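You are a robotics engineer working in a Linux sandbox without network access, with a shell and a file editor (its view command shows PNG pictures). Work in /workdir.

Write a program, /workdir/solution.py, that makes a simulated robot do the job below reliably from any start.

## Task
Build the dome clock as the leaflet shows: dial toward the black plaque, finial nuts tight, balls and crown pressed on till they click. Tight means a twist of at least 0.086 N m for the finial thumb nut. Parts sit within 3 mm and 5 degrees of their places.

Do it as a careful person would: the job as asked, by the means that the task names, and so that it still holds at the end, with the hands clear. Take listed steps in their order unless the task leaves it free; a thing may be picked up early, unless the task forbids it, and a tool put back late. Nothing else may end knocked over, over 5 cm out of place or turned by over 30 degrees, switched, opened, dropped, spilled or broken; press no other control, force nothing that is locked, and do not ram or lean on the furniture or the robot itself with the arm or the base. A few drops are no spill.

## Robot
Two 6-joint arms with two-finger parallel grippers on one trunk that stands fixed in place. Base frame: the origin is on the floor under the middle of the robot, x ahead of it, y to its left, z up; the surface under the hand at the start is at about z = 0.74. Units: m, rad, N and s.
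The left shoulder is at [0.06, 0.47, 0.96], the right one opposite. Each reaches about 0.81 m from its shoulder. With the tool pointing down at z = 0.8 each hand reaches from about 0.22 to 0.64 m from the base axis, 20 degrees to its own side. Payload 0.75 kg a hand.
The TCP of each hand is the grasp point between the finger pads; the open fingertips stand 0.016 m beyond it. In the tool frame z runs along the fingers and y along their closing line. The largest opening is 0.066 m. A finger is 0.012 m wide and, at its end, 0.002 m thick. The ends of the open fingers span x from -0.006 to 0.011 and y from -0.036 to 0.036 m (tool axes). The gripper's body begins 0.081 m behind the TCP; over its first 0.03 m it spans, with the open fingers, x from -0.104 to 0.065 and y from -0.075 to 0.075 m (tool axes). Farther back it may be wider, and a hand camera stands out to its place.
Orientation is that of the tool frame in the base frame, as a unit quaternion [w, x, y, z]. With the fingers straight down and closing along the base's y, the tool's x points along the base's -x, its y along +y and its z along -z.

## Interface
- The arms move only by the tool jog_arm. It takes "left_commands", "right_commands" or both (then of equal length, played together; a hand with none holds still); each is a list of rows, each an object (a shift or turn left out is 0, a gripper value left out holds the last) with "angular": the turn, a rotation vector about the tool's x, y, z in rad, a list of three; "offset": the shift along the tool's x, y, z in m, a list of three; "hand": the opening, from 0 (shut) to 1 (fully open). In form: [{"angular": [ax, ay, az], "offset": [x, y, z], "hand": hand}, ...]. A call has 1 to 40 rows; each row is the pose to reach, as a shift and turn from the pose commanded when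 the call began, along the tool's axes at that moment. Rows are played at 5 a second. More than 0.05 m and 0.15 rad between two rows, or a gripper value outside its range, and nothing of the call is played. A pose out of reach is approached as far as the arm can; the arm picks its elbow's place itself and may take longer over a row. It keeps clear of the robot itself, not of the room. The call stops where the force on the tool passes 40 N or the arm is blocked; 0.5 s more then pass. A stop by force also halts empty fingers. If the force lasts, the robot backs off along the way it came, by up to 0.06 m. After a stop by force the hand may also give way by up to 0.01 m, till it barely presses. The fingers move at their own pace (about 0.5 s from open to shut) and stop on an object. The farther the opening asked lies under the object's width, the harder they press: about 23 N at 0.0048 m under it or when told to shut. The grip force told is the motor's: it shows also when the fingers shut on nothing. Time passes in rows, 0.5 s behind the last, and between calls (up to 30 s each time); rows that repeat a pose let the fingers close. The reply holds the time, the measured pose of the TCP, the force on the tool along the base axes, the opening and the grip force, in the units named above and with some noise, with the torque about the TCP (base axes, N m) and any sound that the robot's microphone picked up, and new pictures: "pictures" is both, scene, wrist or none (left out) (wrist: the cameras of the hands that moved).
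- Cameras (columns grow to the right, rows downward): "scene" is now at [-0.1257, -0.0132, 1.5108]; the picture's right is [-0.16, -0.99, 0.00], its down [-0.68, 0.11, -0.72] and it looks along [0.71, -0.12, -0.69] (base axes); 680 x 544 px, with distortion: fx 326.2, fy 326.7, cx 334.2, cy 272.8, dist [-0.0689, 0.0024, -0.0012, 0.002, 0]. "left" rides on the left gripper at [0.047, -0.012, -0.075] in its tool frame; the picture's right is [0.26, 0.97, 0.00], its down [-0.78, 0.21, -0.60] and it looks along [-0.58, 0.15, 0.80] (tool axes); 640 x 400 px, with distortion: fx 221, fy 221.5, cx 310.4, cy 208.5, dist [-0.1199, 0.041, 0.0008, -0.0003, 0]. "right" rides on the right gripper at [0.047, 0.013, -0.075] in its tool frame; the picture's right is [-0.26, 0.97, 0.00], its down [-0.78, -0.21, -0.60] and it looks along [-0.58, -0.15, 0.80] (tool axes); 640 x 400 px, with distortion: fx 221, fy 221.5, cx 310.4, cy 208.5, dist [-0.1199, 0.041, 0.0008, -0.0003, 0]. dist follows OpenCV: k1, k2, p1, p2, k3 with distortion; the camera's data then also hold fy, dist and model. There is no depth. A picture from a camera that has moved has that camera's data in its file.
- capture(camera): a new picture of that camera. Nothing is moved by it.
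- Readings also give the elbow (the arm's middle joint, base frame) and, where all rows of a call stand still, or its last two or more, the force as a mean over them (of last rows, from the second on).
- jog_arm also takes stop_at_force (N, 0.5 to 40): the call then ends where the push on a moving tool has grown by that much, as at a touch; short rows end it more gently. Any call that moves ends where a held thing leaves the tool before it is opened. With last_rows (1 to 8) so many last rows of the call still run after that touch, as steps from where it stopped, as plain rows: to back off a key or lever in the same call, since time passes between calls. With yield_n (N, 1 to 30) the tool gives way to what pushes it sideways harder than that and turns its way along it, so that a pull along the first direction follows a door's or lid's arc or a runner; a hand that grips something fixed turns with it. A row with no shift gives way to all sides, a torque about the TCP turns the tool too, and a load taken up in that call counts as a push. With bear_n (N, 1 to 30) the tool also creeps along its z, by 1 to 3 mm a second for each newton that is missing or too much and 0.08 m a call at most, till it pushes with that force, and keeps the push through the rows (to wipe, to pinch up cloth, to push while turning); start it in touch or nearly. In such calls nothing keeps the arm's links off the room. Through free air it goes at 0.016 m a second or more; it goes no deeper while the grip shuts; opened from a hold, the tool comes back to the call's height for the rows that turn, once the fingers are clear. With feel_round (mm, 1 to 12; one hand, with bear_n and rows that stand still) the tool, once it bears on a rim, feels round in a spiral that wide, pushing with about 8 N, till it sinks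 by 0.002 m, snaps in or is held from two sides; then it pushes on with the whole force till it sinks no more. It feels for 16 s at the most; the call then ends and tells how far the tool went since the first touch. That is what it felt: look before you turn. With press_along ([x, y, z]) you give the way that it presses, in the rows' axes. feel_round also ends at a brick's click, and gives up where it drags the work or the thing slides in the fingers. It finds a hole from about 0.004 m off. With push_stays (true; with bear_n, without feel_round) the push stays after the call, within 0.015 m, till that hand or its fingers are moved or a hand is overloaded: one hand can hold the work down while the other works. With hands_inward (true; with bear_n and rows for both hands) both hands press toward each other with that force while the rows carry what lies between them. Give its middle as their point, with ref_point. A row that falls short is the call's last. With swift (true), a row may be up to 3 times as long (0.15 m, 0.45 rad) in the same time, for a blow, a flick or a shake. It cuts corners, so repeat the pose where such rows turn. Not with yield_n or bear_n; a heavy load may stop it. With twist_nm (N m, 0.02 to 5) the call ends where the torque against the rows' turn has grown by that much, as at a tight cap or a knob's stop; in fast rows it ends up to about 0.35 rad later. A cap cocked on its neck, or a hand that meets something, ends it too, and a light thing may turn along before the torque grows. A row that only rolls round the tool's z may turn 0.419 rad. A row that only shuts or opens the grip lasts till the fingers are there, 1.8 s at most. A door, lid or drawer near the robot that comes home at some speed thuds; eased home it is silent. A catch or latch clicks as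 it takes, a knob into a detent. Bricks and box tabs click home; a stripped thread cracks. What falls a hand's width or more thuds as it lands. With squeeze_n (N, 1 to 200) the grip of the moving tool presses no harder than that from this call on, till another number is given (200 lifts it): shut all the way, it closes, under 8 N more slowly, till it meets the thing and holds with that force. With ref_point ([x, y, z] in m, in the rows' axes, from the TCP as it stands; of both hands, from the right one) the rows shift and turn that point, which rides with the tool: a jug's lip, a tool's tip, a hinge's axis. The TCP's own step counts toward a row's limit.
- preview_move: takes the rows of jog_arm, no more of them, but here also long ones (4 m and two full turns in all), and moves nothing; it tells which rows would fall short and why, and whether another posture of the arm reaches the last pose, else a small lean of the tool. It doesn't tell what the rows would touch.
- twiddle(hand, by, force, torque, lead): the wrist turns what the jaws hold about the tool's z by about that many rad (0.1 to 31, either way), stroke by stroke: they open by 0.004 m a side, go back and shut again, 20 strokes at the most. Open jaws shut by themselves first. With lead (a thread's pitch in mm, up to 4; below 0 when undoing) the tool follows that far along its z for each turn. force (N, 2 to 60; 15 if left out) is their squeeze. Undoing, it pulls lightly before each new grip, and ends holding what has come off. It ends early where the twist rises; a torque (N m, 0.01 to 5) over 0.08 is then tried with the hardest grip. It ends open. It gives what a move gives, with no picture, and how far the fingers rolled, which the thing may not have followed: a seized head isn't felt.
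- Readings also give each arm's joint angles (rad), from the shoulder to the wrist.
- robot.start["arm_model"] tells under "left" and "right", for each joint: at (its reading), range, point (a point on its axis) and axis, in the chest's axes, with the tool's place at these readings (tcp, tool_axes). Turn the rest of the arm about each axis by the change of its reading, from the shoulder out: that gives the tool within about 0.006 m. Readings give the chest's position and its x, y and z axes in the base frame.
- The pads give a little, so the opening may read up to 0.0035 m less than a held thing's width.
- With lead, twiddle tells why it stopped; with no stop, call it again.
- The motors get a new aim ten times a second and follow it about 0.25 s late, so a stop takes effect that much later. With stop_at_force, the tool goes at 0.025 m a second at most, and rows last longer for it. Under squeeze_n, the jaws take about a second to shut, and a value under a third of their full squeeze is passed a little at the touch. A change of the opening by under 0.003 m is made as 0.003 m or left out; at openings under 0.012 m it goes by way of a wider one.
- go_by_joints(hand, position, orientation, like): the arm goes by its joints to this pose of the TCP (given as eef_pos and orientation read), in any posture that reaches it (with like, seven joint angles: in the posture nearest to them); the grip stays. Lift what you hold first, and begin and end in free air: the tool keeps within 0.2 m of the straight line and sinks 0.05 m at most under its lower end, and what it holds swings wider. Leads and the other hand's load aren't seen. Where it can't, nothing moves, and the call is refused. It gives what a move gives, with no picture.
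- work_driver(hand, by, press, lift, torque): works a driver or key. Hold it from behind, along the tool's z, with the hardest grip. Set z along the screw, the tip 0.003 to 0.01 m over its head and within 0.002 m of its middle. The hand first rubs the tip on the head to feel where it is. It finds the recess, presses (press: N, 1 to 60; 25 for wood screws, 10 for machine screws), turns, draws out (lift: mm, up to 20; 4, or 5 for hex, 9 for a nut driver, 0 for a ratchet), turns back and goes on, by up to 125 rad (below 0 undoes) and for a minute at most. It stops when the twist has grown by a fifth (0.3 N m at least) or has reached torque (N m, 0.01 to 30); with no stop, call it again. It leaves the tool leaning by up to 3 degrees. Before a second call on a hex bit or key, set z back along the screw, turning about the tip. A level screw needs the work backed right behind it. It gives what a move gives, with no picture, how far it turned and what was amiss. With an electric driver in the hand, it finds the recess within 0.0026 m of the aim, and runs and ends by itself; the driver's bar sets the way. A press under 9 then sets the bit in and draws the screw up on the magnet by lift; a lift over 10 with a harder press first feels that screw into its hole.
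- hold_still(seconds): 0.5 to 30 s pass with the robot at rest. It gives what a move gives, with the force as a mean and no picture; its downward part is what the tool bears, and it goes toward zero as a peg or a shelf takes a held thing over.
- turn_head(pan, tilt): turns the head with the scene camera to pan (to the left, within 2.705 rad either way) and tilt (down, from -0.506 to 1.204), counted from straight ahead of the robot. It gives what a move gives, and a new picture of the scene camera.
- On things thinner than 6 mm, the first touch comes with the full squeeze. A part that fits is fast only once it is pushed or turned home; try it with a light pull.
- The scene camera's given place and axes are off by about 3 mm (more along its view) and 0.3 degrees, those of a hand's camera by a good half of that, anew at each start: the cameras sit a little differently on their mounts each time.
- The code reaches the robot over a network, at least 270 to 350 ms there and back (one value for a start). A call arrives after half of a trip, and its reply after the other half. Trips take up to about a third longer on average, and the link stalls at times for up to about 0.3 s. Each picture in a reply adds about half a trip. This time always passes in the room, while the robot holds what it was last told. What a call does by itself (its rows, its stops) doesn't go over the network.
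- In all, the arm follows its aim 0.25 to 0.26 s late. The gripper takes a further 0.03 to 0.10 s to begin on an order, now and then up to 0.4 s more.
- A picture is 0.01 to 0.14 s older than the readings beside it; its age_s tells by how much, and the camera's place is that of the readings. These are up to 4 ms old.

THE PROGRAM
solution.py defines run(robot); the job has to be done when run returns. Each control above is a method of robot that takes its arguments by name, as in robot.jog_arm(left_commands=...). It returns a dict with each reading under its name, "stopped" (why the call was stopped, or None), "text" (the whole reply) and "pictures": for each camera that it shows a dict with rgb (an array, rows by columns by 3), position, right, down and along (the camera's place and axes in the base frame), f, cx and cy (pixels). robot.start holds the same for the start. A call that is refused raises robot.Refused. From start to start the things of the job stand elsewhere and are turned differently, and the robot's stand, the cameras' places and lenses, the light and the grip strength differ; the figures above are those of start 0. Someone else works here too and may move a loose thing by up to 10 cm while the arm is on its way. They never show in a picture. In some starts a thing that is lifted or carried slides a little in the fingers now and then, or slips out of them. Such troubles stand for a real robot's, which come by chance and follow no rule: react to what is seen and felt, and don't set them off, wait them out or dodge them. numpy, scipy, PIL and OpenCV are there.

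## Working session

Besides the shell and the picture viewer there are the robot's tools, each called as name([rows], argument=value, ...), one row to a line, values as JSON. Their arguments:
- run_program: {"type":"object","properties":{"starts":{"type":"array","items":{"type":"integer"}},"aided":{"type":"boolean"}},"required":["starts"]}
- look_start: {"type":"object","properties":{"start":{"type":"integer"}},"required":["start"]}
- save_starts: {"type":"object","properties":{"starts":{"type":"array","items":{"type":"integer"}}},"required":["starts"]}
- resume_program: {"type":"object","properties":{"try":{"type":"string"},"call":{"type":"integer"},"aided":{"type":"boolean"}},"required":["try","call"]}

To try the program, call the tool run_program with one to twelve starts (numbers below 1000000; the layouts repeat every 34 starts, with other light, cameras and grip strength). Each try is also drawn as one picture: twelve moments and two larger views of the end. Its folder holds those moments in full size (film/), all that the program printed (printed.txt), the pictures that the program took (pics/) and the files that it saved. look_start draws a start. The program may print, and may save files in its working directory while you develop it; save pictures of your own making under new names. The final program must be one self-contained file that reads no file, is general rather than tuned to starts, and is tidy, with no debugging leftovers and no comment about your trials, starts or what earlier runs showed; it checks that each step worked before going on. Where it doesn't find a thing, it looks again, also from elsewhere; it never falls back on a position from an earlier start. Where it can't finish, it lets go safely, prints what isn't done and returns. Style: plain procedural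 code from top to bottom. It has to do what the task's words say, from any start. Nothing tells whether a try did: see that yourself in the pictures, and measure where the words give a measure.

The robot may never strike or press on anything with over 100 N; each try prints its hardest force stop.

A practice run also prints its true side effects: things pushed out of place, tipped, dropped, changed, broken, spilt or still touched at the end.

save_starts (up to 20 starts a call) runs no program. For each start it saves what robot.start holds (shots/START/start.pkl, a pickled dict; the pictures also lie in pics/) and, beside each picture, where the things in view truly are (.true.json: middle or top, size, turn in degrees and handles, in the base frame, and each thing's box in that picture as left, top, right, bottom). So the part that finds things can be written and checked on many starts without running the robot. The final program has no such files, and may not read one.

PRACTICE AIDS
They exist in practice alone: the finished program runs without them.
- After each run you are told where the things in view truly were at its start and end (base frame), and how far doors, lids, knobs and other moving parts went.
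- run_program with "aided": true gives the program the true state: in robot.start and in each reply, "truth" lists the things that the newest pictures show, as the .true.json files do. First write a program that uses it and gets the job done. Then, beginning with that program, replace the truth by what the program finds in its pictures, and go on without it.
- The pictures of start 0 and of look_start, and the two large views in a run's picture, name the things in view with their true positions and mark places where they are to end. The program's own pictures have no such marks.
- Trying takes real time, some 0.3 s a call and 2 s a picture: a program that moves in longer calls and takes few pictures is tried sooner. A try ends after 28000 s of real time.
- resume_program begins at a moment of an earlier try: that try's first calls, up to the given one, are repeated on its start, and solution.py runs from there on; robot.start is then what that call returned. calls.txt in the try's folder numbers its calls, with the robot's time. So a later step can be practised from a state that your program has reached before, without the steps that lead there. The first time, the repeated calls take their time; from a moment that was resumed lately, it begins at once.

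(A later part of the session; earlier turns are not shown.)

```bash
cd /workdir; cat src/a_geometry.py src/b_arm.py src/c_parts.py
```

```text
"""Builds the dome clock: base, pendulum, balls, pillars, platform, nuts, movement, crown, dome."""
from itertools import product

import cv2
import numpy as np
from scipy import ndimage
from scipy.optimize import linear_sum_assignment
from scipy.spatial import ConvexHull, KDTree
from scipy.spatial.transform import Rotation

TABLE = 0.74
MM = 0.001
DEG = np.pi / 180
UP = np.array([0.0, 0.0, 1.0])
HANDS = ("left", "right")

# ---------------------------------------------------------------- poses


def rot_x(a):
    c, s = np.cos(a), np.sin(a)
    return np.array([[1, 0, 0], [0, c, -s], [0, s, c]])


def rot_y(a):
    c, s = np.cos(a), np.sin(a)
    return np.array([[c, 0, s], [0, 1, 0], [-s, 0, c]])


def rot_z(a):
    c, s = np.cos(a), np.sin(a)
    return np.array([[c, -s, 0], [s, c, 0], [0, 0, 1]])


def rot_of(vector):
    return cv2.Rodrigues(np.array(vector, float))[0]


def vector_of(rot):
    return Rotation.from_matrix(rot).as_rotvec()


def unit(v):
    return v / np.maximum(np.linalg.norm(v, axis=-1, keepdims=True), 1e-12)


def norm(v):
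    return float(np.dot(v, v)) ** 0.5


def wrap(angle, period=2 * np.pi):
    return (angle + period / 2) % period - period / 2


def rot_between(a, b):
    """The shortest turn that takes direction a to direction b."""
    axis = np.cross(a, b)
    if norm(axis) < 1e-9:
        return np.eye(3) if a @ b > 0 else rot_of(np.pi * unit(np.cross(a, [0.6, 0.48, 0.64])))
    return rot_of(unit(axis) * np.arctan2(norm(axis), a @ b))


def pose_of(position=(0, 0, 0), rot=None):
    pose = np.eye(4)
    pose[:3, 3] = position
    if rot is not None:
        pose[:3, :3] = rot
    return pose


def inverse(pose):
    return pose_of(-pose[:3, :3].T @ pose[:3, 3], pose[:3, :3].T)


def carry(pose, points):
    return np.asarray(points, float) @ pose[:3, :3].T + pose[:3, 3]


def shifted(pose, shift):
    return pose_of(pose[:3, 3] + shift, pose[:3, :3])


def twisted(pose, twist):
    """The pose shifted by twist[:3] and turned about its own origin by twist[3:], in base axes."""
    return pose_of(pose[:3, 3] + twist[:3], rot_of(twist[3:]) @ pose[:3, :3])


def twist_between(a, b):
    return np.r_[b[:3, 3] - a[:3, 3], vector_of(b[:3, :3] @ a[:3, :3].T)]


def between(a, b, share):
    return twisted(a, twist_between(a, b) * share)


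def spun(pose, angle):
    return pose @ pose_of(rot=rot_z(angle))


def levelled(pose):
    return pose_of(pose[:3, 3], rot_between(pose[:3, 2], UP) @ pose[:3, :3])


def yaw_of(pose):
    return float(np.arctan2(pose[1, 0], pose[0, 0]))


def tilt_of(pose):
    return float(np.arccos(np.clip(pose[2, 2], -1, 1)))


def gap(a, b):
    """The level distance between two poses."""
    return norm(a[:2, 3] - b[:2, 3])


# ---------------------------------------------------------------- bodies made of convex pieces (sizes in mm)


def turned_piece(profile, at=(0, 0), sides=24):
    """Corners of a convex lathe shape; the profile lists (radius, height)."""
    a = np.arange(sides) * 2 * np.pi / sides
    grow = 2 / (1 + np.cos(np.pi / sides))
    return MM * np.vstack([np.c_[at[0] + grow * r * np.cos(a), at[1] + grow * r * np.sin(a), np.full(sides, z)]
                           for r, z in profile])


def box_piece(xs, ys, zs):
    return MM * np.array([[x, y, z] for x in xs for y in ys for z in zs], float)


def block_of(cloud):
    """A convex piece for clearance checks: its corners and the planes of its faces and of its bounding box."""
    hull = ConvexHull(cloud)
    box = np.c_[np.r_[np.eye(3), -np.eye(3)], np.r_[-cloud.max(0), cloud.min(0)]]
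    planes = np.vstack([hull.equations, box])
    distinct = np.unique(np.round(planes[:, :3] * 4), axis=0, return_index=True)[1]
    return {"corners": cloud[hull.vertices], "planes": planes[distinct], "low": cloud.min(0), "high": cloud.max(0)}


def body_of(*pieces):
    """Edges of the pieces, each with the normals of its two faces."""
    ends, normals, owner, corners = [], [], [], []
    for number, cloud in enumerate(pieces):
        hull = ConvexHull(cloud)
        face = np.repeat(np.arange(len(hull.simplices)), 3)
        other = hull.neighbors.ravel()
        pair = np.stack([np.roll(hull.simplices, -1, 1).ravel(), np.roll(hull.simplices, -2, 1).ravel()], 1)
        both = np.stack([hull.equations[face, :3], hull.equations[other, :3]], 1)
        keep = (face < other) & ((both[:, 0] * both[:, 1]).sum(1) < 1 - 1e-7)
        ends.append(cloud[pair[keep]])
        normals.append(both[keep])
        owner.append(np.full(keep.sum(), number))
        corners.append(cloud[hull.vertices])
    every = np.vstack(corners)
    middle = (every.min(0) + every.max(0)) / 2
    return {"ends": np.vstack(ends), "normals": np.vstack(normals), "owner": np.concatenate(owner),
            "corners": corners, "middle": middle, "radius": float(np.linalg.norm(every - middle, axis=1).max())}


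def sight_planes(body, eye):
    """The edges that outline each piece as seen from the eye, and the planes through them and the eye."""
    facing = np.einsum("ekj,ej->ek", body["normals"], eye - body["ends"][:, 0]) > 0
    rim = facing[:, 0] != facing[:, 1]
    ends, owner = body["ends"][rim], body["owner"][rim]
    planes = unit(np.cross(ends[:, 0] - eye, ends[:, 1] - eye))
    inner = np.array([c.mean(0) for c in body["corners"]])[owner]
    planes *= -np.sign((planes * (inner - eye)).sum(1))[:, None]
    return ends, planes, owner


def angle_outside(rays, planes, owner):
    """For each ray and piece, the angle by which the ray misses the piece (below 0: it hits)."""
    return np.maximum.reduceat(rays @ planes.T, np.flatnonzero(np.diff(owner, prepend=-1)), axis=1)


def outline(body, eye, step, margin):
    """Points along the body's outline, 'step' rad apart, with the edge's direction and the way out."""
    ends, planes, owner = sight_planes(body, eye)
    length = np.linalg.norm(unit(ends[:, 1] - eye) - unit(ends[:, 0] - eye), axis=1)
    total = np.cumsum(length)
    at = np.arange(step / 2, total[-1], step)
    edge = np.searchsorted(total, at)
    along = ends[edge, 1] - ends[edge, 0]
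    points = ends[edge, 1] - along * ((total[edge] - at) / length[edge])[:, None]
    free = angle_outside(unit(points - eye) + planes[edge] * margin, planes, owner).min(1) > 0.7 * margin
    return points[free], unit(along[free]), planes[edge][free]


# ---------------------------------------------------------------- the arms' kinematics

SHOULDER = {"left": np.array([0.06, 0.47, 0.96]), "right": np.array([0.06, -0.47, 0.96])}
MIRROR = {"left": -1.0, "right": 1.0}
UPPER_ARM = np.array([0.06, 0.0, 0.3])
FOREARM = 0.3
HAND_LENGTH = 0.2
JOINT_LOW = np.array([-3.054, -1.815, 0.035, -3.054, -1.832, -3.054])
JOINT_HIGH = np.array([3.054, 1.221, 3.106, 3.054, 2.199, 3.054])
MOUNT = {"left": pose_of([0.0469, -0.0127, -0.0748], rot_of([-0.5436, -0.4188, 1.2633])),
         "right": pose_of([0.0471, 0.0121, -0.0755], rot_of([-0.4476, -0.5821, 1.7585]))}

# What calibration finds for an arm: six joint offsets, the shoulder's shift (3) and lean (2), and the
# camera's shift and turn on its mount (6). For the scene camera: its shift and turn.
ARM_SPREAD = np.array([0.009] * 3 + [0.05] * 3 + [0.004] * 3 + [0.008] * 2 + [0.002] * 3 + [0.0035] * 3)
ERROR_SPREAD = {"left": ARM_SPREAD, "right": ARM_SPREAD, "scene": np.array([0.004] * 3 + [0.006] * 3)}
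ERRORS = {name: np.zeros(len(spread)) for name, spread in ERROR_SPREAD.items()}


def links(hand, q):
    """The tool's pose, and a point and the axis of each joint."""
    s, shoulder = MIRROR[hand], SHOULDER[hand]
    waist = rot_z(s * q[0])
    upper = waist @ rot_y(q[1])
    fore = upper @ rot_y(q[2])
    rolled = fore @ rot_z(s * q[3])
    tool = rolled @ rot_y(q[4]) @ rot_z(s * q[5])
    elbow = shoulder + upper @ UPPER_ARM
    wrist = elbow + FOREARM * fore[:, 2]
    return (pose_of(wrist + HAND_LENGTH * tool[:, 2], tool),
            np.array([shoulder, shoulder, elbow, wrist, wrist, wrist]),
            np.array([s * UP, waist[:, 1], waist[:, 1], s * fore[:, 2], rolled[:, 1], s * tool[:, 2]]))


def tool_at(hand, q):
    return links(hand, q)[0]


def joints_for(hand, pose, near=None):
    """Joint angles (elbow up) for a tool pose, or None; of the two wrist postures the one nearer to 'near'."""
    s = MIRROR[hand]
    w = pose[:3, 3] - HAND_LENGTH * pose[:3, 2] - SHOULDER[hand]
    upper = norm(UPPER_ARM)
    cosine = (w @ w - upper ** 2 - FOREARM ** 2) / (2 * upper * FOREARM)
    if abs(cosine) > 1:
        return None
    bend, crook, heading = np.arccos(cosine), np.arctan2(UPPER_ARM[0], UPPER_ARM[2]), np.arctan2(w[1], w[0])
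    lift = np.arctan2(np.hypot(w[0], w[1]), w[2]) - np.arctan2(FOREARM * np.sin(bend), upper + FOREARM * cosine) - crook
    m = (rot_z(heading) @ rot_y(lift + bend + crook)).T @ pose[:3, :3]
    q = np.array([s * heading, lift, bend + crook, s * np.arctan2(m[1, 2], m[0, 2]),
                  np.arccos(np.clip(m[2, 2], -1, 1)), s * np.arctan2(m[2, 1], -m[2, 0])])
    flipped = np.r_[q[:3], wrap(q[3] + np.pi), -q[4], wrap(q[5] + np.pi)]
    roll = 0.0 if near is None else near[3]
    return q if abs(q[3] - roll) <= abs(flipped[3] - roll) else flipped


def read_joints(reply, hand):
    return np.array(reply[hand + "_joint angles"])[[0, 1, 3, 4, 5, 6]]


def read_pose(reply, hand):
    w, x, y, z = reply[hand + "_orientation"]
    return pose_of(reply[hand + "_eef_pos"], Rotation.from_quat([x, y, z, w]).as_matrix())


def shoulder_error(hand):
    shoulder = pose_of(SHOULDER[hand])
    return twisted(shoulder, np.r_[ERRORS[hand][6:11], 0]) @ inverse(shoulder)


def true_tool(hand, q):
    """Where the tool truly is when the joints read q."""
    return shoulder_error(hand) @ tool_at(hand, q + ERRORS[hand][:6])


def true_pose(hand, q, read):
    """The same, with the finer digits of the pose that was read."""
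    return true_tool(hand, q) @ inverse(tool_at(hand, q)) @ read


def true_joints(hand, pose, near=None):
    """The joint readings at which the tool truly has that pose, or None."""
    q = joints_for(hand, inverse(shoulder_error(hand)) @ pose, near)
    return None if q is None else q - ERRORS[hand][:6]


# ---------------------------------------------------------------- the parts (origin: the middle of the underside)

BASE_RADIUS = 0.079
ROD = 49.0
ROD_TOP = 113.0
DECK = 27.7
SOCKET_TOP = 39.5
PIN_CIRCLE = 25.0


def finger_pieces(side):
    tip = [[x, side * y, 16] for x in (0, 9.5) for y in (-0.5, 2.5)]
    root = [[x, side * y, z] for x, z in ((-22, -56), (15, -42)) for y in (6, 27)]
    bulge = [[x, side * y, z] for x, z in ((16, -38), (28, -47), (28, -57), (22, -62), (-20, -62)) for y in (6.5, 27.5)]
    return [MM * np.array(tip + root, float), MM * np.array(bulge, float),
            box_piece((-14, 19), (side * 7, side * 27), (-82, -58))]


def pendulum_pieces():
    pieces = [turned_piece([(3.6, 0), (3.6, 14)], sides=12), turned_piece([(8, 14), (8, 19), (3.2, 22.5)], sides=16),
              turned_piece([(3.1, 22), (3.1, 46)], sides=12), turned_piece([(5.5, 46), (5.5, 64)], sides=16)]
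    arm = [box_piece((0, PIN_CIRCLE), (-3.3, 3.3), (14.3, 17.3)), turned_piece([(6, 14), (6, 17.3)], (PIN_CIRCLE, 0), 16),
           turned_piece([(1.9, 17), (1.9, 24)], (PIN_CIRCLE, 0), 8)]
    return pieces + [piece @ rot_z((45 + 90 * k) * DEG).T for k in range(4) for piece in arm]


def pair_of_pins(radius, low, high, spacing):
    return [turned_piece([(radius, low), (radius, high)], (side * spacing, 0), 12) for side in (-1, 1)]


def skin_of(pieces):
    """Points all over the pieces' faces, closer together on small pieces."""
    clouds = []
    for cloud in pieces:
        spacing = np.clip(np.ptp(cloud, axis=0).min() / 8, 0.002, 0.007)
        spacing = max(spacing, np.sort(np.ptp(cloud, axis=0))[1] / 30)
        points = []
        for triangle in cloud[ConvexHull(cloud).simplices]:
            count = int(np.linalg.norm(triangle - np.roll(triangle, 1, 0), axis=1).max() / spacing) + 1
            a, b = np.triu_indices(count + 1)
            points.append(np.c_[a, b - a, count - b] / count @ triangle)
        points = np.vstack(points)
        clouds.append(points[np.unique(np.round(points / spacing), axis=0, return_index=True)[1]])
    return np.vstack(clouds)


def kind_of(features, hidden=(), turns=0):
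    """A kind of thing: the bodies whose edges show (with their colour), further solid pieces, and its symmetry."""
    pieces = [piece for body, _ in features for piece in body] + list(hidden)
    return {"features": [(body_of(*body), stuff) for body, stuff in features], "solid": body_of(*pieces),
            "skin": skin_of(pieces), "hull": block_of(np.vstack(pieces)), "turns": turns}


DISC = [turned_piece([(77, 0), (77, 12.5), (72, 19.5)], sides=64), turned_piece([(62, 19), (62, 25), (60, DECK)], sides=64)]
PLAQUE = box_piece((-19.5, 19.5), (-78.7, -74), (2, 13))
DIAL = turned_piece([(31, 14), (31, 18.4)], sides=48) @ rot_x(90 * DEG).T + [0, 0, 35.5 * MM]
KINDS = {
    "base": kind_of([(DISC, "brass"), (pair_of_pins(2, ROD_TOP - 14, ROD_TOP, ROD), "pale")],
                    [PLAQUE, turned_piece([(8.7, DECK), (8.7, SOCKET_TOP)])] + pair_of_pins(2, DECK, ROD_TOP, ROD), turns=1),
    "pendulum": kind_of([(pendulum_pieces(), "brass")], turns=4),
    "ball": kind_of([([turned_piece([(10.3 * np.cos(a), 8.4 + 10.3 * np.sin(a)) for a in np.linspace(-0.95, 1.45, 12)])],
                      "brass")]),
    "pillar": kind_of([([turned_piece([(6.7, 0), (6.7, 70)]), turned_piece([(8.5, 0), (8.5, 4.5)]),
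                         turned_piece([(8.5, 65.5), (8.5, 70)])], "brass")]),
    "platform": kind_of([([box_piece((-58, 58), (-14.3, 14.3), (0, 3))], "brass"), (pair_of_pins(2.5, 3, 13, 14), "pale")],
                        turns=2),
    "nut": kind_of([([turned_piece([(8, 0), (8, 13.5), (4, 16.3)]),
                      turned_piece([(4, 16.3), (5.2, 19.3), (5.2, 20.6), (1, 28)], sides=16)], "brass")]),
    "movement": kind_of([([box_piece((-24, 24), (-14, 14), (0, 60.5)), DIAL, turned_piece([(7.2, 60), (7.2, 72)])], "works")],
                        turns=1),
    "crown": kind_of([([turned_piece([(2.5, 0), (2.5, 9)], sides=12), turned_piece([(5.6, 8.6), (5.6, 9.6), (3.8, 11.4)], sides=16),
                        turned_piece([(3.8, 11.4), (8.4, 15.3), (8.4, 24.7), (2.3, 26.8)]),
                        turned_piece([(2.3, 26.8), (2.9, 30.5), (0.4, 34)], sides=12)], "brass")]),
    "dome": kind_of([([turned_piece([(12, 208), (12, 219.7), (9.7, 222)]), turned_piece([(7.2, 199.8), (7.2, 208)]),
                       turned_piece([(15.7, 195.8), (13.5, 199.8)])], "brass")],
                    [turned_piece([(67, 0)] + [(67 * np.cos(a), 132 + 67 * np.sin(a)) for a in np.linspace(0, 1.4, 7)])]),
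    "board": kind_of([([box_piece((-115, 115), (-85, 85), (0, 8))], "wood")],
                     [box_piece((x - 4, x + 4), (33, 82), (8, 20)) for x in (-85, -15)]
                     + [turned_piece([(2, 8), (2, 15)], (x, -60), 8) for x in (-85, -28, 28)]
                     + [turned_piece([(11, 8), (11, 22)], (59, 33), 12)], turns=1),
    "block": kind_of([([box_piece((-25, 25), (-25, 25), (0, 18.6))], "wood")], turns=4),
}
FIXTURES = ("board", "block")
FINGER = {side: body_of(*finger_pieces(side)) for side in (-1, 1)}
PALM = [block_of(box_piece((-34, 30), (-76, 76), (-112, -81))), block_of(box_piece((0, 66), (-38, 38), (-125, -69))),
        block_of(box_piece((-105, 0), (-45, 45), (-165, -81))), block_of(box_piece((-45, 45), (-55, 55), (-230, -110)))]
HAND_BOX = box_piece((-105, 66), (-76, 76), (-230, 16))
FINGER_BLOCKS = {side: [block_of(piece) for piece in finger_pieces(side)] for side in (-1, 1)}


def outer_body(kind):
    return KINDS[kind]["features"][0][0]
```

```bash
cd /workdir; cat src/d_vision.py src/e_world.py
```

```text
# ---------------------------------------------------------------- pictures

COLOUR_GAIN = {camera: np.ones(3, np.float32) for camera in ERRORS}


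def view_of(reply, camera):
    """A picture with its camera's data and the colour maps that the fits work on."""
    picture = reply["pictures"][camera]
    u, _, vt = np.linalg.svd(np.array([picture["right"], picture["down"], picture["along"]], float).T)
    view = {"camera": camera, "read": pose_of(picture["position"], u @ vt), "dist": np.array(picture["dist"], float),
            "focal": np.array([picture["f"], picture["fy"]]), "centre": np.array([picture["cx"], picture["cy"]])}
    rgb = picture["rgb"].astype(np.float32)
    view["covered"] = np.zeros(rgb.shape[:2], np.uint8)
    if camera != "scene":
        view["joints"] = read_joints(reply, camera)
        view["read"] = pose_of(reply[camera + "_eef_pos"], u @ vt @ MOUNT[camera][:3, :3].T)
        view["opening"] = reply[camera + "_gripper_width"]
    locate(view)
    add_colour_maps(view, rgb)
    return view


def camera_pose(view):
    camera = view["camera"]
    if camera == "scene":
        return twisted(view["read"], ERRORS["scene"])
    return true_pose(camera, view["joints"], view["read"]) @ twisted(MOUNT[camera], ERRORS[camera][11:])


def locate(view):
    """Sets the view's camera pose, and what the fingers hide, by the present calibration."""
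    view["pose"] = camera_pose(view)
    if view["camera"] != "scene":
        view["tool"] = true_pose(view["camera"], view["joints"], view["read"])
        fingers = np.zeros_like(view["covered"])
        for side in (-1, 1):
            paint(view, FINGER[side], view["tool"] @ pose_of([0, side * view["opening"] / 2, 0]), fingers)
        view["covered"] = cv2.dilate(fingers, np.ones((7, 7), np.uint8))


def add_colour_maps(view, rgb):
    """Balances the colours on the green table top, then tells brass, wood and table apart."""
    soft = cv2.GaussianBlur(rgb, (0, 0), 0.7)
    red, green, blue = soft[::4, ::4].transpose(2, 0, 1)
    felt = (green > 1.1 * red) & (green > 1.03 * blue) & (blue > 0.6 * green) & (green > 35)
    if felt.mean() > 0.08:
        gain = np.array([0.8, 1.0, 0.79]) / np.median(soft[::4, ::4][felt] / green[felt][:, None], axis=0)
        COLOUR_GAIN[view["camera"]] = np.clip(gain, 0.8, 1.25).astype(np.float32)
    red, green, blue = (soft * COLOUR_GAIN[view["camera"]]).transpose(2, 0, 1)
    top = np.maximum(red, green)
    blueness = (blue + 3) / (top + 3)
    view["rgb"], view["blueness"] = rgb * COLOUR_GAIN[view["camera"]], blueness
    view["table"] = ((green > 1.1 * red) & (blueness > 0.62) & (blueness < 0.95)).astype(np.float32)
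    view["wood"] = ((red > 1.18 * green) & (blueness > 0.42) & (blueness < 0.68) & (red > 45)).astype(np.float32)
    span = int(np.clip(0.017 * view["focal"][0] / (view["pose"][2, 3] - TABLE), 6, 40))
    woody = cv2.dilate((cv2.blur(view["wood"], (span, span)) > 0.85).astype(np.uint8), np.ones((2 * span + 3,) * 2, np.uint8))
    deep = np.clip((0.50 - blueness) / 0.1, 0, 1) * (top > 22)
    glint = (green > 150) & (red < 1.2 * green) & (red > green) & (green - blue > 50)
    warm = np.clip((red / (green + 1) - 0.96) / 0.1, 0, 1) * (blueness < 0.7) * (top > 35) * (woody == 0)
    view["brass"] = np.maximum(np.maximum(deep, warm), glint).astype(np.float32)
    white = (red > 0.95 * green) & (blueness > 0.68) & (top > 70)
    view["works"] = cv2.morphologyEx(np.maximum(view["brass"], white), cv2.MORPH_CLOSE, np.ones((3, 3)))


def pixels_of(view, points):
    """Where points of the base frame fall in the picture."""
    local = carry(inverse(view["pose"]), points)
    depth = np.maximum(local[..., 2], 0.3 * np.hypot(local[..., 0], local[..., 1]) + 1e-6)
    x, y = local[..., 0] / depth, local[..., 1] / depth
    k1, k2, p1, p2, k3 = view["dist"]
    r2 = x * x + y * y
    capped = np.minimum(r2, 3.5)
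    scale = 1 + capped * (k1 + capped * (k2 + capped * k3))
    return view["centre"] + view["focal"] * np.stack([x * scale + 2 * p1 * x * y + p2 * (r2 + 2 * x * x),
                                                      y * scale + p1 * (r2 + 2 * y * y) + 2 * p2 * x * y], -1)


def rays_of(view, pixels):
    """The directions in the base frame that pixels look along."""
    seen = (np.asarray(pixels, float) - view["centre"]) / view["focal"]
    k1, k2, p1, p2, k3 = view["dist"]
    x, y = seen[..., 0], seen[..., 1]
    for _ in range(12):
        r2 = x * x + y * y
        scale = 1 + r2 * (k1 + r2 * (k2 + r2 * k3))
        x, y = ((seen[..., 0] - 2 * p1 * x * y - p2 * (r2 + 2 * x * x)) / scale,
                (seen[..., 1] - p1 * (r2 + 2 * y * y) - 2 * p2 * x * y) / scale)
    return unit(np.stack([x, y, np.ones_like(x)], -1) @ view["pose"][:3, :3].T)


def points_at_height(view, pixels, height):
    rays, eye = rays_of(view, pixels), view["pose"][:3, 3]
    return eye + rays * ((height - eye[2]) / np.minimum(rays[..., 2], -0.02))[..., None]


def paint(view, body, pose, canvas, origin=(0, 0), zoom=1):
    """Fills the body's silhouette into the canvas, whose top left pixel is the picture's pixel 'origin'."""
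    ends, _, owner = sight_planes(body, carry(inverse(pose), view["pose"][:3, 3]))
    share = np.linspace(0, 1, 2 if body["radius"] < 0.04 else 6)[:, None]
    points = ends[:, None, 0] * (1 - share) + ends[:, None, 1] * share
    pixels = np.clip((pixels_of(view, carry(pose, points)) - origin + 0.5) * zoom - 0.5, -4000, 4000)
    for number in np.unique(owner):
        ring = pixels[owner == number].reshape(-1, 2)
        offsets = ring - ring.mean(0)
        ring = ring[np.argsort(np.arctan2(offsets[:, 1], offsets[:, 0]))]
        cv2.fillPoly(canvas, [np.round(ring * 16).astype(np.int32)], 1, shift=4)
    return canvas


def sample(image, pixels):
    pixels = np.asarray(pixels, np.float32)
    return cv2.remap(image, pixels[..., 0], pixels[..., 1], cv2.INTER_LINEAR, borderMode=cv2.BORDER_REPLICATE)


def in_picture(view, pixels, border=3):
    return ((pixels >= border) & (pixels <= np.array(view["covered"].shape[::-1]) - 1 - border)).all(-1)


def in_sight(view, pixels, border=3):
    rows, columns = view["covered"].shape
    x, y = np.round(pixels[..., 0]).astype(int), np.round(pixels[..., 1]).astype(int)
    return in_picture(view, pixels, border) & (view["covered"][np.clip(y, 0, rows - 1), np.clip(x, 0, columns - 1)] == 0)


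# ---------------------------------------------------------------- fitting a body to the edges in a picture


def edge_offsets(view, pixels, normals, stuff, reach):
    """How far out along the normals the picture's edge lies (pixels), and where one was found at all."""
    steps = np.arange(-reach - 3, reach + 3.01, 0.5)
    line = pixels[:, None] + normals[:, None] * steps[:, None]
    rgb = sample(view["rgb"], line)
    red, green = rgb[..., 0], rgb[..., 1]
    change = rgb[:, :-2] - rgb[:, 2:]
    if stuff in ("brass", "wood", "works"):
        share = ndimage.uniform_filter1d(sample(view[stuff], line), 3, axis=1)
        jump = share[:, 2:-10] - share[:, 10:-2]
        fall = change @ np.float32([1, -1, 0] if stuff == "wood" else [0.22, 0, -1])
        if stuff != "wood":
            fall = np.where(green[:, :-2] + red[:, :-2] > 1.5 * (green[:, 2:] + red[:, 2:]), np.abs(fall), fall)
        fall = fall[:, 4:-4]
        score = (jump > 0.45) * fall[:, 1:-1] / (fall.max(1, keepdims=True).clip(4, None))
        least = 3.0
    else:
        fall = {"any": np.linalg.norm(change, axis=2) / 1.5, "dark": -change.mean(2), "pale": change[..., 2]}[stuff][:, 4:-4]
        score = np.sqrt(np.clip(fall[:, 1:-1] / fall.max(1, keepdims=True).clip(3, None), 0, 1))
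        least = 3.5 if stuff == "any" else 2.0
    peak = (fall[:, 1:-1] >= fall[:, :-2]) & (fall[:, 1:-1] >= fall[:, 2:]) & (fall[:, 1:-1] > least)
    score = peak * np.minimum(score, 0.7) * (1 - 0.6 * np.abs(steps[6:-6]) / reach)
    best, rows = score.argmax(1), np.arange(len(pixels))
    before, here, after = fall[rows, best], fall[rows, best + 1], fall[rows, best + 2]
    offsets = steps[6:-6][best] + 0.25 * (after - before) / np.maximum(2 * here - before - after, 1e-3)
    found = (score[rows, best] > 0.1) & in_sight(view, pixels + normals * np.clip(offsets, -reach, reach)[:, None])
    return np.where(found, offsets, 0.0), found


def edge_terms(view, body, pose, stuff, reach):
    """Misfits along the outline (pixels), their slopes by a twist of the pose, and the count of points in sight."""
    eye = carry(inverse(pose), view["pose"][:3, 3])
    pixel = 1 / view["focal"][0]
    size = body["radius"] / max(norm(body["middle"] - eye), 0.02) / pixel
    points, along, outward = outline(body, eye, np.clip(size / 25, 1.0, 3.0) * pixel, 1.2 * pixel)
    points, along, outward = carry(pose, points), along @ pose[:3, :3].T, outward @ pose[:3, :3].T
    pixels = pixels_of(view, points)
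    seen = in_sight(view, pixels)
    if not seen.any():
        return np.zeros(0), np.zeros((0, 6)), 0, np.zeros((0, 2))
    points, along, outward, pixels = points[seen], along[seen], outward[seen], pixels[seen]
    slope = (pixels_of(view, points[:, None] + 1e-5 * np.eye(3)) - pixels[:, None]) / 1e-5
    tangent = unit(np.einsum("nk,nkj->nj", along, slope))
    normals = np.c_[tangent[:, 1], -tangent[:, 0]]
    normals *= np.sign((normals * np.einsum("nk,nkj->nj", outward, slope)).sum(1))[:, None]
    offsets, found = edge_offsets(view, pixels, normals, stuff, reach)
    push = np.einsum("nkj,nj->nk", slope, normals)
    slopes = np.c_[push, np.cross(points - pose[:3, 3], push)]
    return offsets[found], slopes[found], len(points), (pixels + normals * offsets[:, None])[found]


def edge_weights(misfits, reach):
    """Weights that discount stray edges; neighbouring points share their errors, hence the wide spread."""
    return 1 / (1 + (misfits / max(0.6, reach / 4)) ** 2) ** 2 / max(0.7, reach / 3) ** 2


def fit(view, features, pose, spread, reaches=(6, 4, 3, 2, 2)):
    """The pose that suits the picture's edges best, starting from one that is good to 'spread' (or that covariance).

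    Also tells the share of the visible outline that lies on edges, the count of such points, and the
    information and pull that the edges alone put on a twist of the pose. Blur and gloss make outlines
    look a little fatter or thinner, so that is fitted along as a seventh unknown.
    """
    first, prior = pose, np.zeros((7, 7))
    prior[:6, :6] = np.diag(1 / np.maximum(spread, 1e-6) ** 2) if np.ndim(spread) == 1 else np.linalg.inv(spread)
    prior[6, 6] = 1 / 0.35 ** 2
    for reach in reaches:
        terms = [edge_terms(view, body, pose, stuff, reach) for body, stuff in features]
        misfits, slopes = np.concatenate([t[0] for t in terms]), np.vstack([t[1] for t in terms])
        slopes = np.c_[slopes, np.ones(len(slopes))]
        step, drift = np.zeros(7), np.r_[twist_between(first, pose), 0]
        for soften in (2, 1, 1):
            weighted = slopes.T * edge_weights(misfits - slopes @ step, reach * soften) * min(1, 120 / max(len(misfits), 1))
            step = np.linalg.solve(weighted @ slopes + prior, weighted @ misfits - prior @ drift)
        pose = twisted(pose, step[:6])
    good = int((np.abs(misfits - slopes @ step) < 1.0).sum())
    whole, pull = weighted @ slopes, weighted @ (misfits - slopes[:, :6] @ step[:6])
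    by_swell = whole[:6, 6] / (whole[6, 6] + prior[6, 6])
    return {"pose": pose, "share": good / max(sum(t[2] for t in terms), 1), "count": good,
            "information": whole[:6, :6] - np.outer(by_swell, whole[6, :6]), "pull": pull[:6] - by_swell * pull[6]}


def good_fit(view, features, pose, spread, least, reaches=(6, 4, 3, 2, 2)):
    """The fit, if more than the 'least' share of the outline bears it out, else None.

    Brass mirrors what is round it, so at need edges of any colour will do, but more of them are asked for.
    """
    for edges, share in ((features, least), ([(body, "any") for body, _ in features], 0.67)):
        found = fit(view, edges, pose, spread, reaches)
        if found["share"] > share and found["count"] >= 12:
            return found
    return None


def match(view, body, stuff, pose, within):
    """Shifts the body level by up to 'within' (m) to where its silhouette best covers the stuff: score and pose."""
    middle = carry(pose, body["middle"])
    centre = pixels_of(view, middle)
    slope = (pixels_of(view, middle + 1e-3 * np.eye(3)) - centre) / 1e-3
    scale = np.linalg.norm(slope, axis=1).max()
    if not in_picture(view, centre, -0.4 * body["radius"] * scale):
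        return -1.0, pose
    zoom = min(1.0, 24 / (body["radius"] * scale))
    half, slack = int(1.5 * body["radius"] * scale * zoom) + 4, int(within * scale * zoom) + 1
    origin = centre - half / zoom + 0.5 / zoom - 0.5
    inner = paint(view, body, pose, np.zeros((2 * half, 2 * half), np.uint8), origin, zoom)
    width = 2 * int(np.clip(0.25 * body["radius"] * scale * zoom, 2, 6)) + 1
    ring = cv2.dilate(inner, cv2.getStructuringElement(cv2.MORPH_ELLIPSE, (width, width))) - inner
    steps = (np.arange(2 * (half + slack)) - slack + 0.5) / zoom - 0.5
    pixels = origin + np.stack(np.meshgrid(steps, steps), -1)
    visible = in_sight(view, pixels, 0).astype(np.float32)
    shown = sample(view[stuff], pixels) * visible
    hit, area, spill, rim = [cv2.matchTemplate(image, shape.astype(np.float32), cv2.TM_CCORR)
                             for shape in (inner, ring) for image in (shown, visible)]
    score = hit / np.maximum(area, 0.55 * inner.sum() + 1) - spill / np.maximum(rim, 0.3 * ring.sum() + 1)
    row, column = np.unravel_index(score.argmax(), score.shape)
    shift = np.linalg.solve(slope[:2] @ slope[:2].T + (0.1 * scale) ** 2 * np.eye(2),
                            slope[:2] @ (np.array([column, row]) - slack) / zoom)
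    return float(score.max()), shifted(pose, [*shift, 0])


# ---------------------------------------------------------------- what is where, and the calibration

# Things by name. Each is "loose" on the table, "built" onto a host, "watched" (built, and measured anew), or in a hand.
THINGS = {}
LOST = {}  # where the things that are missing were last
STAYS = []  # each time a thing rested somewhere: its pose, the guess before, and its sightings
DOUBT = {"errors": None}
VIEW_NOISE = np.diag([0.00025] * 3 + [0.001] * 3) ** 2


def kind_named(name):
    return name.split()[0]


def known(name):
    if name not in THINGS:
        raise RuntimeError("the %s is not to be found" % kind_named(name))
    return THINGS[name]


def doubt_of(shift, turn=0.002, tilt=0.002, height=0.0003):
    return np.array([shift, shift, height, tilt, tilt, turn])


def put(name, pose, spread):
    """Notes that a thing has come to rest at about this pose."""
    stay = {"pose": pose, "guess": pose, "prior": np.diag(1 / np.square(spread)), "sightings": []}
    STAYS.append(stay)
    thing = THINGS.setdefault(name, {"name": name, "kind": kind_named(name)})
    thing.update(stay=stay, where="loose", features=KINDS[thing["kind"]]["features"])
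    return thing


def lose(thing):
    """Notes that a thing is no longer where it was; what has left a hand is taken to lie below it."""
    if thing["name"] in THINGS:
        pose = place_of(thing)
        LOST[thing["name"]] = pose if thing["where"] == "loose" else pose_of([*pose[:2, 3], TABLE])
        del THINGS[thing["name"]]


def put_disc(pose, shift):
    """Notes that the base has moved with all that is on it; only its round disc is fitted till its turn is found again."""
    for thing in THINGS.values():
        if thing["where"] == "watched":
            fasten(thing, "base", place_of(thing))
    put("base", pose, doubt_of(shift))["features"] = KINDS["base"]["features"][:1]


def turn_known():
    return len(THINGS["base"]["features"]) > 1


def place_of(thing):
    if thing["where"] in HANDS:
        return tool_now(thing["where"]) @ thing["in_hand"]
    if thing["where"] == "built":
        return place_of(THINGS[thing["host"]]) @ thing["mount"]
    return thing["stay"]["pose"]


def middle_of(thing):
    return carry(place_of(thing), outer_body(thing["kind"])["middle"])


def fasten(thing, host, pose):
    thing.update(where="built", host=host, mount=inverse(place_of(THINGS[host])) @ pose)


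def built(kind):
    return [thing for thing in THINGS.values() if thing["kind"] == kind and thing["where"] in ("built", "watched")]


def riders(name):
    return [thing for thing in THINGS.values() if thing["where"] == "built" and thing["host"] == name]


def watch(name, spread):
    """Starts to measure the base, or a part on it with what that carries, anew."""
    thing = put(name, place_of(THINGS[name]), spread)
    if name != "base":
        pieces = [carry(rider["mount"], piece) for rider in riders(name) for piece in outer_body(rider["kind"])["corners"]]
        body = body_of(*outer_body(thing["kind"])["corners"], *pieces)
        thing.update(where="watched", features=[(body, "any")] + thing["features"][1:])
    return thing


def error_slopes(view, point):
    """How a pose at this point, fixed to the view's camera, moves with each of the calibration's unknowns."""
    camera, eye = view["camera"], camera_pose(view)[:3, 3]

    def turns(axes, origins):
        return np.c_[np.cross(axes, point - origins), axes]

    def shifts(axes):
        return np.c_[axes, np.zeros((3, 3))]

    if camera == "scene":
        rows, first = [shifts(np.eye(3)), turns(np.eye(3), eye)], 2 * len(ARM_SPREAD)
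    else:
        tool, origins, axes = links(camera, view["joints"] + ERRORS[camera][:6])
        rows = [turns(axes, origins), shifts(np.eye(3)), turns(np.eye(3)[:2], SHOULDER[camera]),
                shifts(tool[:3, :3].T), turns(tool[:3, :3].T, eye)]
        first = HANDS.index(camera) * len(ARM_SPREAD)
    rows = np.vstack(rows)
    slopes = np.zeros((6, 2 * len(ARM_SPREAD) + 6))
    slopes[:, first:first + len(rows)] = rows.T
    return slopes


def add_sighting(thing, view, found):
    soften = np.linalg.inv(np.eye(6) + found["information"] @ VIEW_NOISE * (9 if view["camera"] == "scene" else 1))
    sighting = {key: view.get(key) for key in ("camera", "joints", "read")}
    sighting.update(relative=inverse(view["pose"]) @ found["pose"], information=soften @ found["information"],
                    pull=soften @ found["pull"])
    thing["stay"]["sightings"].append(sighting)


def stay_terms(stay):
    """The normal equations of a stay's sightings; the unknowns are a twist of its pose, then the calibration."""
    count = 6 + 2 * len(ARM_SPREAD) + 6
    normal, pull = np.zeros((count, count)), np.zeros(count)
    normal[:6, :6], pull[:6] = stay["prior"], stay["prior"] @ twist_between(stay["pose"], stay["guess"])
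    for sighting in stay["sightings"]:
        seen = camera_pose(sighting) @ sighting["relative"]
        off = twist_between(seen, stay["pose"])
        slopes = np.c_[np.eye(6), -error_slopes(sighting, seen[:3, 3])]
        strain = sighting["pull"] - sighting["information"] @ off
        weight = 1.0
        if sighting.get("tried"):
            weight = 1 / (1 + strain @ np.linalg.solve(sighting["information"] + np.diag([1e4] * 3 + [10] * 3), strain) / 30)
        sighting["tried"] = True
        normal += weight * slopes.T @ sighting["information"] @ slopes
        pull += weight * slopes.T @ strain
    return normal, pull


def calibrate(rounds=2):
    """Fits the arms' and cameras' errors and all resting poses to all sightings so far."""
    spread = np.concatenate(list(ERROR_SPREAD.values()))
    current = [thing["stay"] for thing in THINGS.values()]
    STAYS[:] = [stay for stay in STAYS if len(stay["sightings"]) > 1 or any(stay is other for other in current)]
    for _ in range(rounds):
        errors = np.concatenate(list(ERRORS.values()))
        normal, pull = np.diag(1 / spread ** 2), -errors / spread ** 2
        for stay in STAYS:
            own, own_pull = stay_terms(stay)
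            stay["doubt"] = np.linalg.inv(own[:6, :6])
            stay["follows"], stay["step"] = -stay["doubt"] @ own[:6, 6:], stay["doubt"] @ own_pull[:6]
            normal += own[6:, 6:] + own[6:, :6] @ stay["follows"]
            pull += own_pull[6:] - own[6:, :6] @ stay["step"]
        DOUBT["errors"] = np.linalg.inv(normal)
        step = DOUBT["errors"] @ pull
        for name, part in zip(ERRORS, np.split(errors + step, [len(ARM_SPREAD), 2 * len(ARM_SPREAD)])):
            ERRORS[name] = part
        for stay in STAYS:
            stay["pose"] = twisted(stay["pose"], stay["step"] + stay["follows"] @ step)


def doubt_in_view(thing, view):
    """The covariance of the thing's pose as this view's camera would see it."""
    stay = thing["stay"]
    if "doubt" not in stay:
        calibrate(1)
    slopes = stay["follows"] - error_slopes(view, stay["pose"][:3, 3])
    return stay["doubt"] + slopes @ DOUBT["errors"] @ slopes.T + 4 * VIEW_NOISE


def without_others(view, name=None, glass=False):
    """The view with the other brass things counted as covered; for a part on the base, only what the hands hold.

    With 'glass', the dome's glass and the leaflet cover what is behind them too.
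    """
    others, watched = np.zeros_like(view["covered"]), name in THINGS and THINGS[name]["where"] == "watched"
    bodies = [(ROOM["stand"], np.eye(4))] if glass and ROOM["stand"] else []
    for thing in THINGS.values():
        if name == "base" and thing["kind"] == "pillar" and thing["where"] == "built":
            continue  # the rods' tips show in front of the pillars
        if thing["name"] != name and thing["kind"] not in FIXTURES and (thing["where"] in HANDS or not watched):
            pose = view["tool"] @ thing["in_hand"] if thing["where"] == view["camera"] else place_of(thing)
            bodies.append((KINDS[thing["kind"]]["solid"] if glass else outer_body(thing["kind"]), pose))
    for body, pose in bodies:
        middle = carry(inverse(view["pose"]) @ pose, body["middle"])
        if middle[2] > max(0.4 * norm(middle) - body["radius"], 0.0):
            paint(view, body, pose, others)
    return dict(view, covered=view["covered"] | cv2.dilate(others, np.ones((5, 5), np.uint8)))


def pixel_doubt(view, point, covariance):
    """How many pixels a point with this covariance may be off."""
    slope = (pixels_of(view, point + 1e-4 * np.eye(3)) - pixels_of(view, point)) / 1e-4
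    return float(np.sqrt(np.linalg.eigvalsh(slope.T @ covariance @ slope)[-1]))


def measure(thing, view):
    """Fits a resting thing in the view, by its silhouette first where its place is in doubt. None if it doesn't show well."""
    pose, (body, stuff) = thing["stay"]["pose"], thing["features"][0]
    middle = carry(inverse(view["pose"]) @ pose, body["middle"])
    if middle[2] < 0.45 * norm(middle):
        return None
    covariance, view = doubt_in_view(thing, view), without_others(view, thing["name"])
    doubt = pixel_doubt(view, pose[:3, 3], covariance[:3, :3])
    if doubt > 1.5 and stuff != "any":
        score, moved = match(view, body, stuff, pose, 3 * np.sqrt(np.trace(covariance[:3, :3])))
        if score > 0.45:
            pose = moved
        elif np.trace(covariance[:3, :3]) > 0.003 ** 2:
            return None
    size = body["radius"] / norm(middle) * view["focal"][0]
    reaches = [reach for reach in (12, 8, 5, 3) if reach < max(3.5, min(size / 3.5, 3 * doubt + 3))]
    return good_fit(view, thing["features"], pose, covariance, 0.6 if stuff == "any" else 0.45, reaches + [2, 2])


def notice(view, names=None):
    """Adds a sighting for each resting thing that shows where it is expected, the large ones first."""
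    seen = []
    locate(view)
    for thing in sorted(THINGS.values(), key=lambda thing: -outer_body(thing["kind"])["radius"]):
        if thing["where"] in ("loose", "watched") and (names is None or thing["name"] in names):
            found = measure(thing, view)
            if found:
                add_sighting(thing, view, found)
                seen.append(thing["name"])
                if len(seen) == 1 and norm(twist_between(thing["stay"]["pose"], found["pose"])[:3]) > 0.002:
                    calibrate()
                    locate(view)
    calibrate()
    locate(view)
    return seen


def votes(views, points, stuff="brass"):
    """For each point, how many of the views show the stuff there, and how many show the point at all."""
    shown = seen = 0
    for view in views:
        pixels = pixels_of(view, points)
        sight = in_sight(view, pixels)
        shown, seen = shown + sample(view[stuff], pixels) * sight, seen + sight
    return shown, seen


def gone(thing, view):
    """True if the view has a clear, sharp sight of the thing's place, and hardly any of it is there."""
    body, stuff = thing["features"][0]
    points = carry(place_of(thing), np.vstack([(corners + corners.mean(0)) / 2 for corners in body["corners"]]))
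    if norm(middle_of(thing) - view["pose"][:3, 3]) > (1.3 if view["camera"] == "scene" else 0.3):
        return False
    shown, seen = votes([without_others(view, thing["name"], glass=True)], points[None], stuff)
    return seen.mean() > 0.8 and shown.sum() < 0.15 * seen.sum()
```

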